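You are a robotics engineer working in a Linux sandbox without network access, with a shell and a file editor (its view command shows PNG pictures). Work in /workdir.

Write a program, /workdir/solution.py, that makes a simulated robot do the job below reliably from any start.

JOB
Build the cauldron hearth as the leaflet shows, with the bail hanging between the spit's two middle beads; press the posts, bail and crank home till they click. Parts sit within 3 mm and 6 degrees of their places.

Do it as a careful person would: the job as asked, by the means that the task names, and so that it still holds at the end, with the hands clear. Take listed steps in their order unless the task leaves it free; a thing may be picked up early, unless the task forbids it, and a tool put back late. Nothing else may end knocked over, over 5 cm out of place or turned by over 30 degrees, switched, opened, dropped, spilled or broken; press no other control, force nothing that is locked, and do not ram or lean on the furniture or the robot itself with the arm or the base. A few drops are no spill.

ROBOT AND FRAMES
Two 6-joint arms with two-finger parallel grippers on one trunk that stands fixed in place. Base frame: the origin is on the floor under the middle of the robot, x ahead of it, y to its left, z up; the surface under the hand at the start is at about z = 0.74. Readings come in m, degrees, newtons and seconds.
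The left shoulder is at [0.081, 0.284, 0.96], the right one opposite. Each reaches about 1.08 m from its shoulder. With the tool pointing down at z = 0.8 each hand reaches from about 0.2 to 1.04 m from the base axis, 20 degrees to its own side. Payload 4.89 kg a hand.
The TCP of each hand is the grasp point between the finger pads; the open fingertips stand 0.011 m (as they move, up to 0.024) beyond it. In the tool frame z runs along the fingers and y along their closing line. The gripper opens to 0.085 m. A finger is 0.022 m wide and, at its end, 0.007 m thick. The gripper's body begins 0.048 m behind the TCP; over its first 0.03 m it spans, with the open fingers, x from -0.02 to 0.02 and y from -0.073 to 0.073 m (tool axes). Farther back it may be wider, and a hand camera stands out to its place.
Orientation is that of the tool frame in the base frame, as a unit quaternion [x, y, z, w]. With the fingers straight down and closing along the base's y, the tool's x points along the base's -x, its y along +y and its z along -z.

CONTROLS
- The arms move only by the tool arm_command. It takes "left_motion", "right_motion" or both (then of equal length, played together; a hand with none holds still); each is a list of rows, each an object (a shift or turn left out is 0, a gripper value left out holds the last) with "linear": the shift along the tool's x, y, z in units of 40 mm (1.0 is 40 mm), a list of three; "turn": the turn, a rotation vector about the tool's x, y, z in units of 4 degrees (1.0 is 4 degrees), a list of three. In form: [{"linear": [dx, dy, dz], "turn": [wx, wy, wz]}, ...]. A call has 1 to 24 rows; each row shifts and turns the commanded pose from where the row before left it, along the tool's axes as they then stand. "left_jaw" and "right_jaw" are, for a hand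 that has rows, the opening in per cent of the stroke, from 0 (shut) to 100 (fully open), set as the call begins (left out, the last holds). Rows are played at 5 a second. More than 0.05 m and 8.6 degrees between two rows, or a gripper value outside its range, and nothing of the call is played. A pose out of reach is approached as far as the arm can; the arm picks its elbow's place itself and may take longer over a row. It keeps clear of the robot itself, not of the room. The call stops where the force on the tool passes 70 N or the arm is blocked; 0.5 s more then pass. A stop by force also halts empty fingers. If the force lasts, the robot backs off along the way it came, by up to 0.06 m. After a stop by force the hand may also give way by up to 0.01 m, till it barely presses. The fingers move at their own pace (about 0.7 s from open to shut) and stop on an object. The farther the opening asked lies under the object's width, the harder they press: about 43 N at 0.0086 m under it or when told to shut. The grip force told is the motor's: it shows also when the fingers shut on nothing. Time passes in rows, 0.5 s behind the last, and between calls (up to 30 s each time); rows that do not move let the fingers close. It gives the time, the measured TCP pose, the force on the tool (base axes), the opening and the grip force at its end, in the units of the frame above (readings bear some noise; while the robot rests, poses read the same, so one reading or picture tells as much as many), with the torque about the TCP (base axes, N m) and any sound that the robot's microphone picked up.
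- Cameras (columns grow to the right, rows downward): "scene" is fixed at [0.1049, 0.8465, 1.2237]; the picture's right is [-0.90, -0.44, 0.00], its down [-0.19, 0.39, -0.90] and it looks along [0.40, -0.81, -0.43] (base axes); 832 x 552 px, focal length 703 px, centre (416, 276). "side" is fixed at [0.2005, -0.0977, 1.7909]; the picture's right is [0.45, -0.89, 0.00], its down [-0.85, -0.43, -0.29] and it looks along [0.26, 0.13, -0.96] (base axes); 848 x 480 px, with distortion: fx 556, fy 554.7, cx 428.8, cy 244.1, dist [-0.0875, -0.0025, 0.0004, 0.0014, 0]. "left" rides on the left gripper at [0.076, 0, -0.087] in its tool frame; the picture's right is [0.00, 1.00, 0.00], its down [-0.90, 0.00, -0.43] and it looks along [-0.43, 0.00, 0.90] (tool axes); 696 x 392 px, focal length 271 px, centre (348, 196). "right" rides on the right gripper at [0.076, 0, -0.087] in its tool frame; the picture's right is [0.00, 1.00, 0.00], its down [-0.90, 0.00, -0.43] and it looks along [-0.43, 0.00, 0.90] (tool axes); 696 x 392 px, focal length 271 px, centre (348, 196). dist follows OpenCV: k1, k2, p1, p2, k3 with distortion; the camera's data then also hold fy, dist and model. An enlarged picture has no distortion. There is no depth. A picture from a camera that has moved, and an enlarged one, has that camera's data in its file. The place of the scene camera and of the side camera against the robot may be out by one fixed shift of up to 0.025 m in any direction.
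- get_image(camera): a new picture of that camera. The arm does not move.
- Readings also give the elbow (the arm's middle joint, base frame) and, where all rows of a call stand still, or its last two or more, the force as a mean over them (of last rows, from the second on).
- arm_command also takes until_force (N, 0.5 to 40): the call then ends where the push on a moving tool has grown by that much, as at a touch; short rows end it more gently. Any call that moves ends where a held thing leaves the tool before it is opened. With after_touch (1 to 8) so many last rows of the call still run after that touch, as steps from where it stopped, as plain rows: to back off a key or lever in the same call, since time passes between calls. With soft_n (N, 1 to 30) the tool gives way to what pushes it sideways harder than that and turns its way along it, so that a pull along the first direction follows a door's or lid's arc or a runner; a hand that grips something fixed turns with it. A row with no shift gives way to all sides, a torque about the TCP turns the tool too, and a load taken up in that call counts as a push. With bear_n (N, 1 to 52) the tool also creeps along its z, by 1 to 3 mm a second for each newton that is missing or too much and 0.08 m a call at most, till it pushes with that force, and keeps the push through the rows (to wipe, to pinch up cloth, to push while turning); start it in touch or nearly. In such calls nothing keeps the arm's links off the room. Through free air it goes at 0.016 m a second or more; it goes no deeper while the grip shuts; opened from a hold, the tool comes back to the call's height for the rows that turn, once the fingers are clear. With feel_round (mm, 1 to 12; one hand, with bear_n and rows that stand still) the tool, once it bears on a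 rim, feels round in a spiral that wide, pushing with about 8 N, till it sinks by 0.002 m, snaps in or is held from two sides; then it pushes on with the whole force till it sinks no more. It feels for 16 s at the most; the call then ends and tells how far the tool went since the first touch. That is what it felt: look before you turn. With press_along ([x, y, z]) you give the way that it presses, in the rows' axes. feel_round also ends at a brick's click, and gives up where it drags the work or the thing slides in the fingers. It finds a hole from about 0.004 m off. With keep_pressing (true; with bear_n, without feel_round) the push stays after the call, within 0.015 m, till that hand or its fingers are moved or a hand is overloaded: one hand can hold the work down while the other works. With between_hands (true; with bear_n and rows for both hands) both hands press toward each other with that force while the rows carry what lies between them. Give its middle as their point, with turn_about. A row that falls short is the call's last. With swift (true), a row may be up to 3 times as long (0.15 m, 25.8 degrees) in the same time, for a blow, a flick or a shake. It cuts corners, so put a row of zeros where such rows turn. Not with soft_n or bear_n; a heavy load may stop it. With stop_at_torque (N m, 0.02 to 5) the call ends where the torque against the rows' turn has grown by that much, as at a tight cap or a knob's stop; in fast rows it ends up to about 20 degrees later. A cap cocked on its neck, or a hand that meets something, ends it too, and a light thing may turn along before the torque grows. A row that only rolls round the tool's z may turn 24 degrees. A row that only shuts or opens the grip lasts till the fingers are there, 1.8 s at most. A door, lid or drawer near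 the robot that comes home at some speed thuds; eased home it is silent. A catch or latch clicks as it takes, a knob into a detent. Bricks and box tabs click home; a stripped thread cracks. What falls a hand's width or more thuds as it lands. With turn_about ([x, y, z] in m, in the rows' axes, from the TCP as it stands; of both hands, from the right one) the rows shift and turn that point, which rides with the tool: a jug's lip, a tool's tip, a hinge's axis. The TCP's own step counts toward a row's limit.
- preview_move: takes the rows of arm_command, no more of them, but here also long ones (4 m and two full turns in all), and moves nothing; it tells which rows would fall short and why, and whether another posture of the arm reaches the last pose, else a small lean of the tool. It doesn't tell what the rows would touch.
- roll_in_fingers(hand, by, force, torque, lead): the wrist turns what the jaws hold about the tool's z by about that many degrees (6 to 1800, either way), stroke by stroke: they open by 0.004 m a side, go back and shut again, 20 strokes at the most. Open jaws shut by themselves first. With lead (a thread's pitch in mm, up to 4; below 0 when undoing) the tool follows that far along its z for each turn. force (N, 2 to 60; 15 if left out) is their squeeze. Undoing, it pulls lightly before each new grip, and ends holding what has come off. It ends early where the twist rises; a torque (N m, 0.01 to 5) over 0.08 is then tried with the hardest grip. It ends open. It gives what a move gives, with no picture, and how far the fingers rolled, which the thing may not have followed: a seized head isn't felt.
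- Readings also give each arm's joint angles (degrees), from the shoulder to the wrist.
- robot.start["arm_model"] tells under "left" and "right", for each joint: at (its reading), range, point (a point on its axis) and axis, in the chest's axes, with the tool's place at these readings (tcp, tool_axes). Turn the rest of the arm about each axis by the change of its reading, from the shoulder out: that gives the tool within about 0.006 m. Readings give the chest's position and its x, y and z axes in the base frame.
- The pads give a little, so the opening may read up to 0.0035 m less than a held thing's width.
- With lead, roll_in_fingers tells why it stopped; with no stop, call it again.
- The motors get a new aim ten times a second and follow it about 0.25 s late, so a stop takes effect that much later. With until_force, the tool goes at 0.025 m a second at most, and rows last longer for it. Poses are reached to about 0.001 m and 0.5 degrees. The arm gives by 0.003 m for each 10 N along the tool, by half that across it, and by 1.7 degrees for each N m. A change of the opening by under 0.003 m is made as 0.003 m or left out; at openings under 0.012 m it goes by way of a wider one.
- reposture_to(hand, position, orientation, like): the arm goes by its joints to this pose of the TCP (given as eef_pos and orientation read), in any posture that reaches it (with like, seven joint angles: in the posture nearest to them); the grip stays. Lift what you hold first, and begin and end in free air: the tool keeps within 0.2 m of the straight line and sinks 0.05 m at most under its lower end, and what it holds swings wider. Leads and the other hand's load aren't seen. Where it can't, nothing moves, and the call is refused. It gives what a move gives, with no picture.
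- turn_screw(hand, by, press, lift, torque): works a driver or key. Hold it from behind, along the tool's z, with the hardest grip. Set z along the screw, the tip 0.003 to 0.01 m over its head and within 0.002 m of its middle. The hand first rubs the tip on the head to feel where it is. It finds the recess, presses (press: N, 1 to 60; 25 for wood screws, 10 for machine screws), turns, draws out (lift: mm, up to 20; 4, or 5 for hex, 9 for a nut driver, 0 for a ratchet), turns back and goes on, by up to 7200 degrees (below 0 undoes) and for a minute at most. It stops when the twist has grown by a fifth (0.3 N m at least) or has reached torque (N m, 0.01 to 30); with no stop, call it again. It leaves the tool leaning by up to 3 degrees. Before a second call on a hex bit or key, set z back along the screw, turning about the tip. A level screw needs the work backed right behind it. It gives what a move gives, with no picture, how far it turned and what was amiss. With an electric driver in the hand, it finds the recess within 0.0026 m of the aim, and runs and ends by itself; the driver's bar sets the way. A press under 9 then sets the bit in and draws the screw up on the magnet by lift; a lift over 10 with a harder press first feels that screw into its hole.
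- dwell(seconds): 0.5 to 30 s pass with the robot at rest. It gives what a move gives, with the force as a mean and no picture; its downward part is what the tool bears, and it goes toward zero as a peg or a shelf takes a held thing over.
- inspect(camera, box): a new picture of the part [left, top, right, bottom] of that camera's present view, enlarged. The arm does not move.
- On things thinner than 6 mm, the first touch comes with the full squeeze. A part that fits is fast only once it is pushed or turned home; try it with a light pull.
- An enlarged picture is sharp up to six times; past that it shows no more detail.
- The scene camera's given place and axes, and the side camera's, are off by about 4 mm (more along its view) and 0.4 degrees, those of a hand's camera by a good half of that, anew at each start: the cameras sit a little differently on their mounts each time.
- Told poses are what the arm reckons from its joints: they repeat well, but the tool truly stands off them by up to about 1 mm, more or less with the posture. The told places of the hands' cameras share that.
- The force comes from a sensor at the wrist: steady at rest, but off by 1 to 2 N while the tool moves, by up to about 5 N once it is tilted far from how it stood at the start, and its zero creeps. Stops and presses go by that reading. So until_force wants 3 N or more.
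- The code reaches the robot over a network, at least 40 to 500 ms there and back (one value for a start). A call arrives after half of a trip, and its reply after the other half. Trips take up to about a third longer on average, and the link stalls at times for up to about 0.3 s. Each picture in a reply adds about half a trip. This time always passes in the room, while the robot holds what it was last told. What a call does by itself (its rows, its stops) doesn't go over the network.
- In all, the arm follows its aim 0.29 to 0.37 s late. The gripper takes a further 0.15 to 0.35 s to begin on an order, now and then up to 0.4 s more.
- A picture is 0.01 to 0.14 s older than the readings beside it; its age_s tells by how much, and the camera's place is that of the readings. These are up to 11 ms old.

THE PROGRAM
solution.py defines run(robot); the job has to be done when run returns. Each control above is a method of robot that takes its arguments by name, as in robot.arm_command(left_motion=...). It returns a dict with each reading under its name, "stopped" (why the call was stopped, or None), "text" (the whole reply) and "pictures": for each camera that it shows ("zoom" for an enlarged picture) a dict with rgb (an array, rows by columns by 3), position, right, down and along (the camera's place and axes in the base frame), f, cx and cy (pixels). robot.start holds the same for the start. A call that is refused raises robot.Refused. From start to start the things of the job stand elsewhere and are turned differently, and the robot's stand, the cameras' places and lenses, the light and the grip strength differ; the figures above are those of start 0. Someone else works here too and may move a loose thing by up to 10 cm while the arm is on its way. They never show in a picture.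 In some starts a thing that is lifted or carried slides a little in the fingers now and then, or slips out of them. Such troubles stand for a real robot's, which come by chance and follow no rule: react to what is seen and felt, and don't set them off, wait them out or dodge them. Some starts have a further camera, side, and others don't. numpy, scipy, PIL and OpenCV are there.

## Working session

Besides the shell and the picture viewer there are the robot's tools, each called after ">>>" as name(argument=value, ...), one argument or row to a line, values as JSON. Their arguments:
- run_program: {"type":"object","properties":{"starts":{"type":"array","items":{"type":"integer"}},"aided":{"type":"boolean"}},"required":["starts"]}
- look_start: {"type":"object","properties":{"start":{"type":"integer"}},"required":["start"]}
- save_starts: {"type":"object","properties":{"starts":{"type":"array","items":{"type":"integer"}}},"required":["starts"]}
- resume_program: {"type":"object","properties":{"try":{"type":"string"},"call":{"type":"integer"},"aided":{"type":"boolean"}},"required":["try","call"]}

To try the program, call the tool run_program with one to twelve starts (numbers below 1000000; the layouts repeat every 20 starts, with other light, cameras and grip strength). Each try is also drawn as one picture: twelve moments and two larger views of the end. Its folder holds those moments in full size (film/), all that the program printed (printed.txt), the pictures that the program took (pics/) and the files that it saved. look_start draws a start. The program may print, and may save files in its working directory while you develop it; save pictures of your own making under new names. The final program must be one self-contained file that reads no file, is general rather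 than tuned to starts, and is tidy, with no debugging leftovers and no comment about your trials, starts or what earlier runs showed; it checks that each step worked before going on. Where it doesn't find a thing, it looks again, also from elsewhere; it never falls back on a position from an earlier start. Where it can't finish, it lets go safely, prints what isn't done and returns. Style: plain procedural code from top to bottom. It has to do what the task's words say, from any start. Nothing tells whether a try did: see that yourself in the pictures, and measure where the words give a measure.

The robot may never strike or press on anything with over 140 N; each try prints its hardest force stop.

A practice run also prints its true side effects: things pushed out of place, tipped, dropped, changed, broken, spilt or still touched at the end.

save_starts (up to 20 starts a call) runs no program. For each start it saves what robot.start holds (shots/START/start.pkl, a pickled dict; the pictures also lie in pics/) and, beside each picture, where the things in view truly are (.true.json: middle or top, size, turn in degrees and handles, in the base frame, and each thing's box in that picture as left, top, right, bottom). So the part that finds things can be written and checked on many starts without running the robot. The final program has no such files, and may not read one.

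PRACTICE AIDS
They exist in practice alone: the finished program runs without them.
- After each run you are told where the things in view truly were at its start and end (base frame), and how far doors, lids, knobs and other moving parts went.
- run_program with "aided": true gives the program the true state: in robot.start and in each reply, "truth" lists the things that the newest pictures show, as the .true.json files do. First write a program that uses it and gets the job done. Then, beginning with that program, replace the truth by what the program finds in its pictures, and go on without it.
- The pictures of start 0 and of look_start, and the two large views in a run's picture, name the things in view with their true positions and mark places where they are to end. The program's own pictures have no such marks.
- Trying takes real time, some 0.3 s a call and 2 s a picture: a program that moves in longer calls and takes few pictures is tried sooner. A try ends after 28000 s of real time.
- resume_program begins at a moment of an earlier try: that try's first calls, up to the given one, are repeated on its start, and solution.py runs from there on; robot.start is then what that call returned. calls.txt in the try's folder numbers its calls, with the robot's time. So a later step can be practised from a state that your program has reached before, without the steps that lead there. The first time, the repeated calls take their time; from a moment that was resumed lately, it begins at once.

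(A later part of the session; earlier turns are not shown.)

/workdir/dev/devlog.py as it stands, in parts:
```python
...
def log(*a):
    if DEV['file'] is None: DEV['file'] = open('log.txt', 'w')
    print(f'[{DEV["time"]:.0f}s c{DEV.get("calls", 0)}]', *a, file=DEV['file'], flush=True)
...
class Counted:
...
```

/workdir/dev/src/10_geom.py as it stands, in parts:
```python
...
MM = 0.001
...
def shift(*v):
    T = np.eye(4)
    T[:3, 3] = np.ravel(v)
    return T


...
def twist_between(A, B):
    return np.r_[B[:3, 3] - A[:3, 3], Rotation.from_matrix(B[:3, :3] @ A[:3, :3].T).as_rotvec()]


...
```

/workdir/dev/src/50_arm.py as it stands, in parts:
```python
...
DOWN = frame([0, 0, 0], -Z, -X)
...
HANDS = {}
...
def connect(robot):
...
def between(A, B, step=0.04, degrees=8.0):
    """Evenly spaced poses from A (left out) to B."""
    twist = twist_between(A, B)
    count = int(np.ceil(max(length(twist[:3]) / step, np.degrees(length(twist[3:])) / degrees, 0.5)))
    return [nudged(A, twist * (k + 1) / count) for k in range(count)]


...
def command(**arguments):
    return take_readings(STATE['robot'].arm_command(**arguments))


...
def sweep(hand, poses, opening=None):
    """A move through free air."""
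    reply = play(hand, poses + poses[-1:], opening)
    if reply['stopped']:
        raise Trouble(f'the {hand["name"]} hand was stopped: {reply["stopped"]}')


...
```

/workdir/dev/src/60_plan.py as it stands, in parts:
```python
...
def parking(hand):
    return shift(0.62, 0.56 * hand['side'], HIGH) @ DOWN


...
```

```bash
cd /workdir/runs; cut -c1-330 011_start0/log.txt | grep -v '^\[[0-9]*s c[0-9]*\]    [a-z]' | head -120
```

```text
[85s c49] scene score 0.9537323117256165
[85s c49] base [0.483 0.038 0.762] [('left', array([-0.96,  0.64,  2.01,  0.09,  0.23, -0.05])), ('right', array([ 1.54, -1.18,  4.69, -0.08, -0.2 ,  0.05])), ('scene', array([ 1.46, 14.23, 12.24,  0.  , -0.44, -0.29]))]
[85s c49] CHECKPOINT survey
[122s c53] refit light 0.76 0.54 moved [ 0.54  -0.555  0.598] tilt 21.4
[122s c53] grip light left cost 1.98 tilt 21 [0.487 0.407 0.774]
[139s c65] closed 0.0351 [ 0.04  0.62 -0.79] [ 0.496  0.109 -0.081]
[150s c73] measure light [0.75 0.79] [0.96 0.96] in hand [ 0.5 -0.8 -0.   1.2  0.3 -0.6] host [-0.2 -0.4  0.1  0.  -0.   0. ]
[155s c79] measure light [0.76 0.74] [0.95 0.96] in hand [-0.3 -0.1 -0.1  0.1 -0.1  0.5] host [-0.1 -0.4  0.2  0.  -0.   0. ]
[162s c84] in [ 0.33  0.28 -0.83] [0.3 0.1 0.6] stopped in row 4 (left hand): the force on the tool changed by as much as was asked; the commanded pose now lies on the row's line, as far along as the tool got
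[164s c85] bear 8 [ 0.43  0.18 -0.83] [-1.33  1.34  7.38] 
[168s c89] SITS light [0.66 0.7 ] [ 0.4  0.2 -0.9 -0.3 -0.2 -0.7]
[173s c93] refit stone 0.62 0.76 moved [-0.037 -1.077  1.364] tilt 0.3
[173s c93] grip stone left cost 0.2 tilt 0 [0.38  0.214 0.772]
[191s c105] closed 0.0216 [0.18 0.2  0.09] [-0.311  0.566 -0.594]
[201s c113] measure stone [0.93 0.89] [0.98 0.97] in hand [-0.3 -0.4 -1.7  0.6  0.8 -0.5] host [ 0.1 -0.4  0.3  0.  -0.   0. ]
[206s c119] measure stone [0.87 0.89] [0.97 0.96] in hand [ 0.1  0.2  0.9  0.7  2.4 -0.8] host [ 0.1 -0.2 -0.3  0.  -0.   0. ]
[212s c124] in [-0.36  0.08  0.23] [-0.1  0.   0.3] stopped in row 5 (left hand): the force on the tool changed by as much as was asked; the commanded pose now lies on the row's line, as far along as the tool got
[214s c125] bear 8 [-0.16  0.08 -0.07] [-1.25  1.2   7.14] 
[218s c129] SITS stone [0.77 0.69] [-0.6  0.3  0.1  2.3  3.6 -0.4]
[223s c133] refit stone 0.74 0.63 moved [ 0.731 -0.325  2.19 ] tilt 0.1
[223s c133] grip stone left cost 0.32 tilt 0 [0.292 0.185 0.774]
[234s c141] closed 0.0216 [-0.03  0.02  0.42] [-0.076  0.119  0.562]
[239s c145] measure stone [0.82 0.85] [0.98 0.94] in hand [-1.1 -0.4  1.  -0.7  0.6  0.6] host [-0.2 -0.2 -0.1  0.  -0.1  0. ]
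[244s c151] measure stone [0.83 0.73] [0.96 0.89] in hand [ 0.2 -0.5 -0.2 -0.1 -0.4  0.1] host [-0.3 -0.1 -0.   0.  -0.1  0. ]
[250s c156] in [-0.03 -0.17  0.25] [ 0.2 -0.2  0.5] stopped in row 5 (left hand): the force on the tool changed by as much as was asked; the commanded pose now lies on the row's line, as far along as the tool got
[252s c157] bear 8 [-0.03 -0.27  0.25] [-1.75  0.87  7.66] 
[256s c161] SITS stone [0.81 0.86] [ 0.5  0.1  0.3  0.9 -0.6 -1.1]
[262s c165] refit headstone 0.91 0.64 moved [ 0.192 -0.269  0.845] tilt 0.3
[262s c165] grip headstone left cost 0.34 tilt 0 [0.549 0.33  0.794]
[278s c177] closed 0.006 [ 0.28 -0.2  -0.05] [0.511 0.187 0.545]
[291s c186] measure headstone [0.95 0.86] [0.95 0.96] in hand [ 0.1 -0.6  0.5 -0.2 -0.  -0.1] host [-0.3 -0.3 -0.   0.1 -0.1  0. ]
[296s c192] measure headstone [0.96 0.88] [0.95 0.96] in hand [-0.1 -0.1 -0.2  0.1  0.4 -0.1] host [-0.3 -0.3  0.2  0.  -0.   0. ]
[303s c197] in [-0.29  0.27  0.13] [ 0.2 -0.1  0.6] stopped in row 6 (left hand): the force on the tool changed by as much as was asked; the commanded pose now lies on the row's line, as far along as the tool got
[305s c198] bear 8 [-0.09  0.17  0.03] [-1.39  1.37  7.65] 
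[308s c202] SITS headstone [0.97 0.88] [ 0.   0.2  0.  -0.2 -0.   0. ]
[315s c206] refit broom 0.7 0.52 moved [ 0.14  -0.056  1.023] tilt 0.1
[315s c206] grip broom left cost 0.12 tilt 0 [0.551 0.265 0.821]
[334s c218] closed 0.0048 [ 0.36 -0.22  0.26] [0.331 0.079 0.154]
[340s c223] measure broom [0.51 0.44] [0.81 0.96] in hand [ 0.4 -0.4  0.7 -0.   2.1  0.3] host [ 0.  -0.5 -0.2  0.1  0.   0. ]
[345s c229] measure broom [0.6  0.45] [0.81 0.95] in hand [-0.1  0.1 -0.3 -0.4 -0.   1.6] host [ 0.  -0.5 -0.1  0.1  0.   0. ]
[352s c234] in [ 0.35 -0.41  0.61] [ 0.7 -0.8  0.7] stopped in row 5 (left hand): the force on the tool changed by as much as was asked; the commanded pose now lies on the row's line, as far along as the tool got
[354s c235] bear 8 [ 0.55 -0.51  0.51] [-0.32 -1.48  7.74] 
[358s c239] SITS broom [0.69 0.7 ] [-0.7  1.1  1.4 -0.4 -0.2 -4.8]
[365s c243] refit pumpkin 0.87 0.39 moved [ 0.558 -0.467  0.354] tilt 22.4
[365s c243] grip pumpkin left cost 2.21 tilt 3 [0.277 0.232 0.772]
[377s c251] closed 0.0265 [ 0.13 -0.19  0.48] [0.325 0.458 0.19 ]
[382s c256] measure pumpkin [0.9 0.9] [0.8  0.88] in hand [ 0.8 -0.5  0.7 -0.9  0.8  2.6] host [-0.2 -0.3 -0.6 -0.  -0.1  0. ]
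[387s c262] measure pumpkin [0.93 0.79] [0.62 0.85] in hand [-0.2 -0.3  0.4 -0.4  0.2  1.6] host [-0.1 -0.3 -1.2 -0.  -0.1  0. ]
[394s c267] in [-0.18 -0.12  0.13] [0.4 0.  1. ] stopped in row 5 (left hand): the force on the tool changed by as much as was asked; the commanded pose now lies on the row's line, as far along as the tool got
[396s c268] bear 8 [-0.08  0.08  0.03] [ 0.45 -1.51  6.94] 
[399s c272] SITS pumpkin [0.93 0.91] [ 0.1  0.4  0.1  0.  -0.2 -1.8]
[405s c276] refit post 0.77 0.43 moved [ 0.137 -0.198  0.88 ] tilt 0.0
[405s c276] grip post left cost 0.07 tilt 0 [0.559 0.19  0.892]
[417s c285] closed 0.006 [ 0.   -0.12  0.11] [-0.771  0.029 -0.222]
[427s c293] measure post [0.81 0.82] [0.88 0.97] in hand [-1.1 -0.   0.3  0.2  0.1  0.7] host [ 0.4 -0.2 -0.3 -0.  -0.1 -0. ]
[432s c299] measure post [0.72 0.83] [0.87 0.95] in hand [ 0.4 -0.1 -0.1 -0.2  0.  -0.5] host [ 0.2 -0.4 -0.1 -0.1 -0.1 -0. ]
[438s c304] in [-0.01 -0.71  1.19] [ 0.  -0.4  0.4] stopped in row 6 (left hand): the force on the tool changed by as much as was asked; the commanded pose now lies on the row's line, as far along as the tool got
[440s c305]    SOUND heard: snap
[440s c305] bear 15 [ 0.39 -0.51 -0.01] [-2.17  0.61 13.36] heard: snap
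[442s c306] bear 30 [ 1.19 -0.41 -6.11] [-4.05  1.09 25.91] 
[444s c307] bear 50 [  1.49  -0.41 -35.21] [-0.28  0.48 20.38] 
[448s c311] SITS post [0.9  0.76] [ 0.1 -0.1  0.1 -0.   0.1 -0. ]
[461s c317] refit post 0.77 0.52 moved [0.404 0.112 0.339] tilt 0.1
[461s c317] grip post right cost 0.05 tilt 0 [ 0.569 -0.11   0.892]
[477s c329] closed 0.006 [0.23 0.14 0.97] [-0.06  -0.919 -0.334]
[486s c337] measure post [0.79 0.74] [0.74 0.96] in hand [ 0.9 -0.1 -0.2  0.2  0.5  0.9] host [ 0.9 -0.1 -0.1  0.  -0.1 -0. ]
[491s c343] measure post [0.81 0.76] [0.84 0.96] in hand [ 0.4  0.2  0.3 -0.4  0.1  0.1] host [ 0.6 -0.2 -0.3  0.1 -0.  -0. ]
[497s c348] in [ 0.05 -0.05  9.3 ] [0.8 0.3 1.4] stopped in row 4 (right hand): the force on the tool changed by as much as was asked; the commanded pose now lies on the row's line, as far along as the tool got
[499s c349] bear 15 [ 0.55 -0.15  9.3 ] [-0.15 -0.95 12.96] 
[501s c350] bear 30 [0.65 0.15 9.1 ] [-2.11 -1.4  27.76] 
[503s c351]    SOUND heard: snap
[503s c351] bear 50 [  1.45  -0.15 -24.  ] [-0.66 -1.4  21.04] heard: snap
[506s c355] SITS post [0.92 0.72] [ 0.1 -0.   0.  -0.1  0.1  1.1]
[506s c355] CHECKPOINT posts
```

```bash
cd /workdir/runs; cut -c1-200 011_start5/log.txt | grep -E 'SITS|bear| in \[|closed|STOP|SOUND|missed|search' | sed 's/stopped in row.*/T/' | head -60; tail -12 011_start3/log.txt | cut -c1-200; grep stone 011_start3/log.txt | head; sed -n 1,12p 011_start0/calls.txt >/dev/null
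```

```text
[142s c65] closed 0.036 [0.32 0.12 0.57] [-0.264  0.24  -0.327]
[161s c82] in [-0.49 -0.66 -0.81] [0.9 0.4 1.2] T
[163s c83] bear 8 [-0.49 -0.66 -0.91] [-0.82  1.72  6.94] 
[167s c87] SITS light [0.65 0.74] [-0.5 -0.4 -0.9 -0.  -0.1 -0.2]
[187s c99] closed 0.0216 [ 0.23 -0.56  0.6 ] [0.153 0.204 0.466]
[204s c114] in [-0.68 -0.17  5.98] [ 0.3 -0.4  0.4] T
[206s c115] bear 8 [ 0.02 -0.47 -0.02] [-0.94  0.7   4.78] 
[210s c119] SITS stone [0.67 0.64] [ 0.6  0.2 -0.3  3.7 -0.3  0.2]
[233s c135] closed 0.0216 [0.14 0.22 0.12] [ 0.322 -0.334 -0.277]
[256s c154] in [-0.42 -0.32  0.2 ] [ 0.4 -0.4 -0.1] T
[258s c155] bear 8 [-0.22 -0.22 -0.1 ] [-1.33  1.33  7.63] 
[261s c159] SITS stone [0.79 0.73] [-0.   0.2 -0.1  2.8  2.3  2. ]
[279s c171] closed 0.006 [ 0.39 -0.27  0.4 ] [ 0.003 -0.57  -0.324]
[303s c190] in [-0.26  0.39  9.53] [ 0.5 -0.1  0.6] T
[305s c191] bear 8 [-0.06  0.29  9.43] [-0.94  0.99  7.58] 
[309s c195] SITS headstone [0.3  0.06] [-0.3  1.2  0.3 -7.4  0.9  0.4]
[329s c207] closed 0.0048 [ 0.46  0.11 -0.21] [-0.195  0.878  0.169]
[352s c226] in [ 0.36 -0.28 -0.06] [0.3 0.  1. ] T
[353s c227] bear 8 [ 0.56 -0.58 -0.16] [-0.94  0.52  7.75] 
[357s c231] SITS broom [0.67 0.54] [ 0.3  0.4 -0.2  0.1  0.2  2.3]
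[373s c243] closed 0.0272 [ 0.33 -0.03  0.39] [ 0.207 -0.012 -0.497]
[394s c262] in [ 0.53 -0.06  0.06] [ 0.5  0.5 -0.3] T
[395s c263] bear 8 [ 0.53 -0.16  0.06] [-1.67  1.8   7.72] 
[399s c267] SITS pumpkin [0.97 0.94] [ 0.1 -0.   0.1  0.1  0.5  0.3]
[417s c279] closed 0.006 [ 0.15 -0.41  0.17] [ 0.136 -0.858 -0.088]
[439s c298] in [0.52 0.03 1.16] [ 0.3 -0.2  1.1] T
[440s c299]    SOUND heard: snap
[440s c299] bear 15 [ 0.62 -0.17 -0.14] [-2.22  1.62 13.46] heard: snap
[442s c300] bear 30 [ 1.02 -0.47 -0.84] [-5.08  3.63 27.45] 
[444s c301] bear 50 [  1.92  -0.27 -36.54] [-0.55  2.28 21.3 ] 
[448s c305] SITS post [0.82 0.76] [-0.  -0.1  0.1 -0.1  0.2 -1.1]
[477s c323] closed 0.006 [ 0.48 -0.09  0.21] [-0.378  0.212 -0.015]
[493s c338] in [0.33 0.28 9.44] [0.2 0.2 1.2] T
[495s c339] bear 15 [0.93 0.28 1.24] [-0.23  0.22  8.06] 
[497s c340]    SOUND heard: snap
[497s c340] bear 30 [0.63 0.08 0.04] [-2.77 -0.94 27.21] heard: snap
[499s c341] bear 50 [  1.23  -0.22 -32.56] [-0.14 -0.25 21.3 ] 
[503s c345] SITS post [0.91 0.89] [ 0.  -0.   0.2 -0.   0.1 -0.5]
[168s c83] bear 8 [ 0.11 -0.07 -0.9 ] [-0.56 -0.82  7.62] 
[172s c87] SITS light [0.64 0.72] [-0.2 -0.  -0.9 -0.3 -0.2 -2.6]
[172s c87] Traceback (most recent call last):
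  File "solution.py", line 1431, in run
    for p in PEGS['stone'][:2]: fit_in(loose('stone'), B, at(*p), 10)
                                ~~~~~~^^^^^^^^^^^^^^^^^^^^^^^^^^^^^^^
  File "solution.py", line 1343, in fit_in
    hand = take(thing, goals, list(HANDS.values()))
  File "solution.py", line 1271, in take
    raise Trouble(f'there is no grip for the {thing["name"]}')
<run_path>.Trouble: there is no grip for the stone

[87s c47]    headstone [0.68  0.13  0.771] 1
[87s c47]    stone [0.385 0.179 0.747] 0
[87s c47]    stone [0.491 0.17  0.752] 0
[87s c47]    stone [0.73  0.203 0.751] 32
[87s c47]    stone [ 0.625 -0.022  0.75 ] 1
[87s c47]    stone [0.425 0.056 0.751] 0
    for p in PEGS['stone'][:2]: fit_in(loose('stone'), B, at(*p), 10)
<run_path>.Trouble: there is no grip for the stone
```

View /workdir/runs/011_start0/film.png

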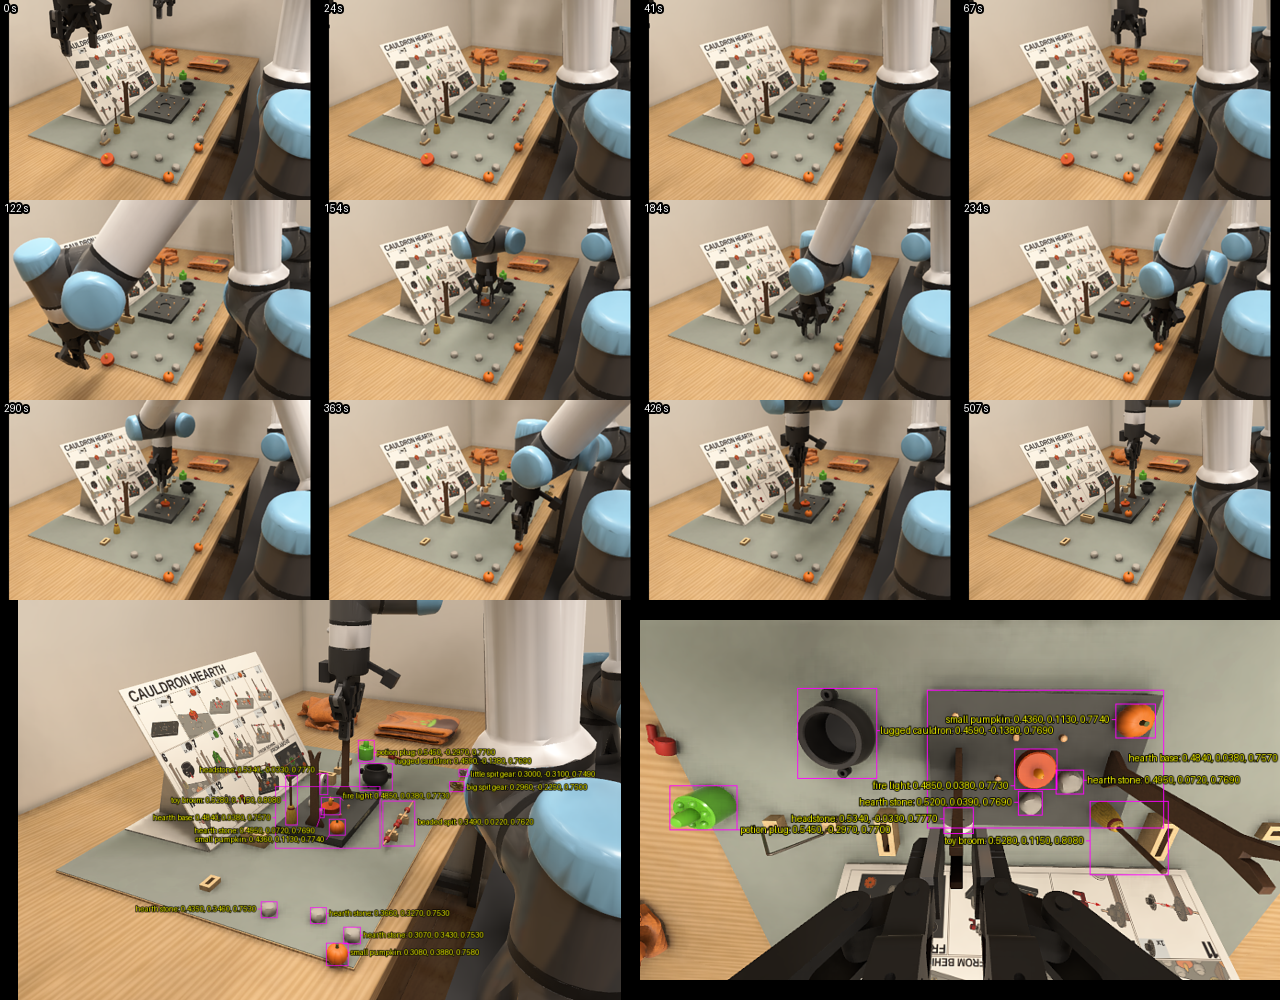

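```bash
cd /workdir/dev; cat > e5.py <<'E'
def run(robot):
    connect(Counted(robot))
    h=HANDS['right']
    sweep(HANDS['left'], between(HANDS['left']['pose'], parking(HANDS['left'])))
    sweep(h, between(h['pose'], shift(0.5,-0.2,1.0)@DOWN))
    k=np.array([1e3]*3+[57.3]*3)
    cmd=[h['pose'].copy()]
    def mv(d,n=1,still=0,**o):
        d=np.array(d,float)*MM
        rows=[dict(linear=(DOWN[:3,:3].T@d/n/0.04).tolist())]*n+[dict(linear=[0,0,0])]*still
        r=command(right_motion=rows,**o); cmd[0]=shift(d)@cmd[0]
        log(d/MM,n,still,o,np.round(twist_between(cmd[0],h['pose'])*k,2),h['joints'])
        return r
    for _ in range(3): mv([0,0,0])
    for _ in range(5): mv([0,0,-1])
    mv([0,0,0]); mv([0,0,0])
    for _ in range(3): mv([0,0,1])
    for _ in range(4): mv([0,1,0])
    for _ in range(4): mv([0,-0.3,0])
    for _ in range(4): mv([0.3,0,0])
    for _ in range(2):
        mv([0,0,-8],2,until_force=8); mv([0,0,0]); mv([0,0,8],2,1); mv([0,0,-8],2,1); mv([0,0,8],8,3)
    for _ in range(2):
        mv([0,5,0],2,1); mv([0,-5,0],2,1)
    r=mv([0,0,0],1,2)
    print(r['text']); print({k:v for k,v in r.items() if k not in('text',)}.keys())
E
./mk e5.py
```

```text
1444 ../solution.py
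```

>>> run_program(
  starts=[1],
)

```text
start 1: the program ran to its end; ended at 61 s after 42 calls; force stops 0; side effects: none; picture: runs/012_start1/film.png
truly, at the start (base frame, m): hearth base middle [0.482, -0.022, 0.757], turned -88.0 degrees; fire light middle [0.605, 0.288, 0.762], turned -104.0 degrees; hearth stone middle [0.308, 0.312, 0.753], turned 152.0 degrees; hearth stone middle [0.52, 0.249, 0.753], turned 85.0 degrees; hearth stone middle [0.589, 0.238, 0.753], turned -179.0 degrees; hearth stone middle [0.346, 0.173, 0.753], turned 165.0 degrees; hearth stone middle [0.634, 0.221, 0.753], turned -163.0 degrees; small pumpkin middle [0.364, 0.113, 0.758], turned -10.0 degrees; small pumpkin middle [0.464, 0.134, 0.758], turned 56.0 degrees; toy broom middle [0.55, 0.206, 0.792], turned -88.0 degrees; headstone middle [0.548, 0.271, 0.771], turned -88.0 degrees; lugged cauldron middle [0.458, -0.197, 0.769], turned 2.0 degrees; potion plug middle [0.373, -0.262, 0.77], turned 62.0 degrees; beaded spit middle [0.348, -0.038, 0.762], turned -178.0 degrees; big spit gear middle [0.31, -0.182, 0.751], turned 178.0 degrees; little spit gear middle [0.471, -0.373, 0.751], turned -6.0 degrees
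truly, at the end (base frame, m): hearth base middle [0.482, -0.022, 0.757], turned -88.0 degrees; fire light middle [0.605, 0.288, 0.762], turned -104.0 degrees; hearth stone middle [0.308, 0.312, 0.753], turned 152.0 degrees; hearth stone middle [0.52, 0.249, 0.753], turned 85.0 degrees; hearth stone middle [0.589, 0.238, 0.753], turned -179.0 degrees; hearth stone middle [0.346, 0.173, 0.753], turned 165.0 degrees; hearth stone middle [0.634, 0.221, 0.753], turned -163.0 degrees; small pumpkin middle [0.364, 0.113, 0.758], turned -10.0 degrees; small pumpkin middle [0.464, 0.134, 0.758], turned 56.0 degrees; toy broom middle [0.55, 0.206, 0.792], turned -88.0 degrees; headstone middle [0.548, 0.271, 0.771], turned -88.0 degrees; lugged cauldron middle [0.458, -0.197, 0.769], turned 2.0 degrees; potion plug middle [0.373, -0.262, 0.77], turned 62.0 degrees; beaded spit middle [0.348, -0.038, 0.762], turned -178.0 degrees; big spit gear middle [0.31, -0.182, 0.751], turned 178.0 degrees; little spit gear middle [0.471, -0.373, 0.751], turned -6.0 degrees
time_s: 61.1
left_eef_pos: [0.6195, 0.5602, 1.1195]
left_orientation: [0.0, 1.0, -0.001, -0.001]
left_wrist_force: [-0.3, 0.2, -0.1]
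left_mean force: [-0.55, 0.03, -0.11]
left_moment: [-0.02, -0.05, 0.0]
left_gripper_width: 0.0851
left_gripper_force: 0.0
left_joint angles: [-27.5, 9.4, 0.0, 83.1, 92.5, 90.0, -27.5]
left_elbow: [0.1248, 0.4458, 1.3791]
right_eef_pos: [0.5014, -0.1971, 0.9976]
right_orientation: [0.0, 1.0, 0.0, 0.0]
right_wrist_force: [-0.2, 0.7, -0.2]
right_mean force: [-0.18, 0.78, -0.3]
right_moment: [-0.11, -0.01, 0.01]
right_gripper_width: 0.0851
right_gripper_force: 0.1
right_joint angles: [11.1, 1.7, 0.0, 110.1, 111.7, 90.0, 11.1]
right_elbow: [0.0711, -0.4109, 1.385]
right joints allow a turn about the tool's z of: [160.0, -180.0]
chest position: [0.0, 0.0002, 0.96]
chest axes: [[1.0, 0.0, 0.0], [0.0, 1.0, 0.0], [0.0, 0.0, 1.0]]
dict_keys(['stopped', 'time_s', 'left_eef_pos', 'left_orientation', 'left_wrist_force', 'left_mean force', 'left_moment', 'left_gripper_width', 'left_gripper_force', 'left_joint angles', 'left_elbow', 'right_eef_pos', 'right_orientation', 'right_wrist_force', 'right_mean force', 'right_moment', 'right_gripper_width', 'right_gripper_force', 'right_joint angles', 'right_elbow', "right joints allow a turn about the tool's z of", 'chest position', 'chest axes', 'pictures'])
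```

```bash
cd /workdir/runs; cut -c1-150 012_start1/log.txt | sed 's/  */ /g' | head -50
```

```text
[6s c3] [0. 0. 0.] 1 0 {} [ 0.1 0.1 -0.1 0. 0. 0. ] [ 10.7 1.2 110.2 111.4 90. 10.7]
[8s c4] [0. 0. 0.] 1 0 {} [0.1 0.1 0. 0. 0. 0. ] [ 10.7 1.2 110.2 111.4 90. 10.7]
[9s c5] [0. 0. 0.] 1 0 {} [ 0.1 0.1 -0.1 0. 0. 0. ] [ 10.7 1.2 110.2 111.4 90. 10.7]
[10s c6] [ 0. 0. -1.] 1 0 {} [ 0.2 0.5 -0.2 0. 0. 0. ] [ 10.8 1.2 110.4 111.5 90. 10.7]
[11s c7] [ 0. 0. -1.] 1 0 {} [ 0.2 0.2 -0.2 0. 0. 0. ] [ 10.8 1.3 110.5 111.7 90. 10.7]
[12s c8] [ 0. 0. -1.] 1 0 {} [ 0.1 0.3 -0.2 0. 0. 0. ] [ 10.8 1.3 110.6 111.9 90. 10.7]
[14s c9] [ 0. 0. -1.] 1 0 {} [0.1 0.1 0. 0. 0. 0. ] [ 10.8 1.4 110.7 112. 90. 10.7]
[15s c10] [ 0. 0. -1.] 1 0 {} [ 0.3 0.1 -0.1 0. 0. 0. ] [ 10.8 1.4 110.8 112.2 90. 10.7]
[16s c11] [0. 0. 0.] 1 0 {} [0.3 0. 0. 0. 0. 0. ] [ 10.8 1.4 110.8 112.2 90. 10.7]
[17s c12] [0. 0. 0.] 1 0 {} [0.3 0. 0. 0. 0. 0. ] [ 10.8 1.4 110.8 112.2 90. 10.7]
[18s c13] [0. 0. 1.] 1 0 {} [0.2 0. 0.1 0. 0. 0. ] [ 10.8 1.4 110.7 112. 90. 10.7]
[20s c14] [0. 0. 1.] 1 0 {} [ 0.1 0. -0.1 0. 0. 0. ] [ 10.8 1.3 110.6 111.8 90. 10.7]
[21s c15] [0. 0. 1.] 1 0 {} [ 0.4 0.2 -0.1 0. 0. 0. ] [ 10.8 1.3 110.5 111.7 90. 10.7]
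[22s c16] [0. 1. 0.] 1 0 {} [-0.3 0.4 0. 0. 0. 0. ] [ 10.9 1.3 110.4 111.7 90. 10.9]
[23s c17] [0. 1. 0.] 1 0 {} [0.5 0.5 0. 0. 0. 0. ] [ 11. 1.4 110.3 111.7 90. 11. ]
[24s c18] [0. 1. 0.] 1 0 {} [ 0.1 0.4 -0.1 0. 0. 0. ] [ 11.1 1.5 110.3 111.7 90. 11.1]
[26s c19] [0. 1. 0.] 1 0 {} [-0.4 0.5 0.1 0. 0. 0. ] [ 11.3 1.5 110.2 111.7 90. 11.2]
[27s c20] [ 0. -0.3 0. ] 1 0 {} [-0.5 0.8 0.1 0. 0. 0. ] [ 11.3 1.5 110.2 111.7 90. 11.2]
[28s c21] [ 0. -0.3 0. ] 1 0 {} [ 0.2 -0.1 -0.2 0. 0. 0. ] [ 11.1 1.4 110.3 111.7 90. 11.1]
[29s c22] [ 0. -0.3 0. ] 1 0 {} [ 0.2 0.2 -0.2 0. 0. 0. ] [ 11.1 1.5 110.3 111.7 90. 11.1]
[30s c23] [ 0. -0.3 0. ] 1 0 {} [ 0.2 0.5 -0.2 0. 0. 0. ] [ 11.1 1.5 110.3 111.7 90. 11.1]
[32s c24] [0.3 0. 0. ] 1 0 {} [-0.1 0.5 -0.2 0. 0. 0. ] [ 11.1 1.5 110.3 111.7 90. 11.1]
[33s c25] [0.3 0. 0. ] 1 0 {} [-0.2 -0.2 0. 0. 0. 0. ] [ 11. 1.4 110.3 111.7 90. 11. ]
[34s c26] [0.3 0. 0. ] 1 0 {} [ 0.4 -0. -0.2 0. 0. 0. ] [ 11. 1.6 110.1 111.7 90. 11. ]
[35s c27] [0.3 0. 0. ] 1 0 {} [ 0.1 -0. -0.2 0. 0. 0. ] [ 11. 1.6 110.1 111.7 90. 11. ]
[36s c28] [ 0. 0. -8.] 2 0 {'until_force': 8} [ 0. -0. 0.2 0. 0. 0. ] [ 11. 2. 110.9 112.9 90. 11. ]
[38s c29] [0. 0. 0.] 1 0 {} [ 0. -0. 0.3 0. 0. 0. ] [ 11. 2. 110.9 112.9 90. 11. ]
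[39s c30] [0. 0. 8.] 2 1 {} [0.1 0.1 0.1 0. 0. 0. ] [ 11.1 1.6 110.1 111.7 90. 11. ]
[41s c31] [ 0. 0. -8.] 2 1 {} [ 0.1 0.1 -0.4 0. 0. 0. ] [ 11.1 2. 111. 113. 90. 11. ]
[44s c32] [0. 0. 8.] 8 3 {} [0.2 0.2 0. 0. 0. 0. ] [ 11.1 1.6 110.1 111.7 90. 11. ]
[46s c33] [ 0. 0. -8.] 2 0 {'until_force': 8} [0.3 0.2 0.2 0. 0. 0. ] [ 11.1 2. 110.9 112.9 90. 11. ]
[47s c34] [0. 0. 0.] 1 0 {} [0.3 0.2 0.3 0. 0. 0. ] [ 11.1 2. 110.9 112.9 90. 11. ]
[48s c35] [0. 0. 8.] 2 1 {} [0.2 0.4 0.1 0. 0. 0. ] [ 11.1 1.6 110.1 111.7 90. 11. ]
[50s c36] [ 0. 0. -8.] 2 1 {} [0.5 0.5 0.5 0. 0. 0. ] [ 11.1 2. 110.9 112.9 90. 11. ]
[53s c37] [0. 0. 8.] 8 3 {} [ 0.4 0.3 -0.2 0. 0. 0. ] [ 11.1 1.6 110.1 111.7 90. 11. ]
[55s c38] [0. 5. 0.] 2 1 {} [-0.1 0.1 -0.5 0. 0. 0. ] [ 11.7 1.9 109.9 111.7 90. 11.6]
[56s c39] [ 0. -5. 0.] 2 1 {} [ 0.5 0.4 -0.4 0. 0. 0. ] [ 11.1 1.6 110.1 111.7 90. 11. ]
[58s c40] [0. 5. 0.] 2 1 {} [ 0. 0.4 -0.4 0. 0. 0. ] [ 11.7 1.9 109.9 111.7 90. 11.6]
[60s c41] [ 0. -5. 0.] 2 1 {} [ 0.3 0.4 -0.1 0. 0. 0. ] [ 11.1 1.6 110.1 111.7 90. 11.1]
[61s c42] [0. 0. 0.] 1 2 {} [ 0.3 0.4 -0.2 0. 0. 0. ] [ 11.1 1.7 110.1 111.7 90. 11.1]
```

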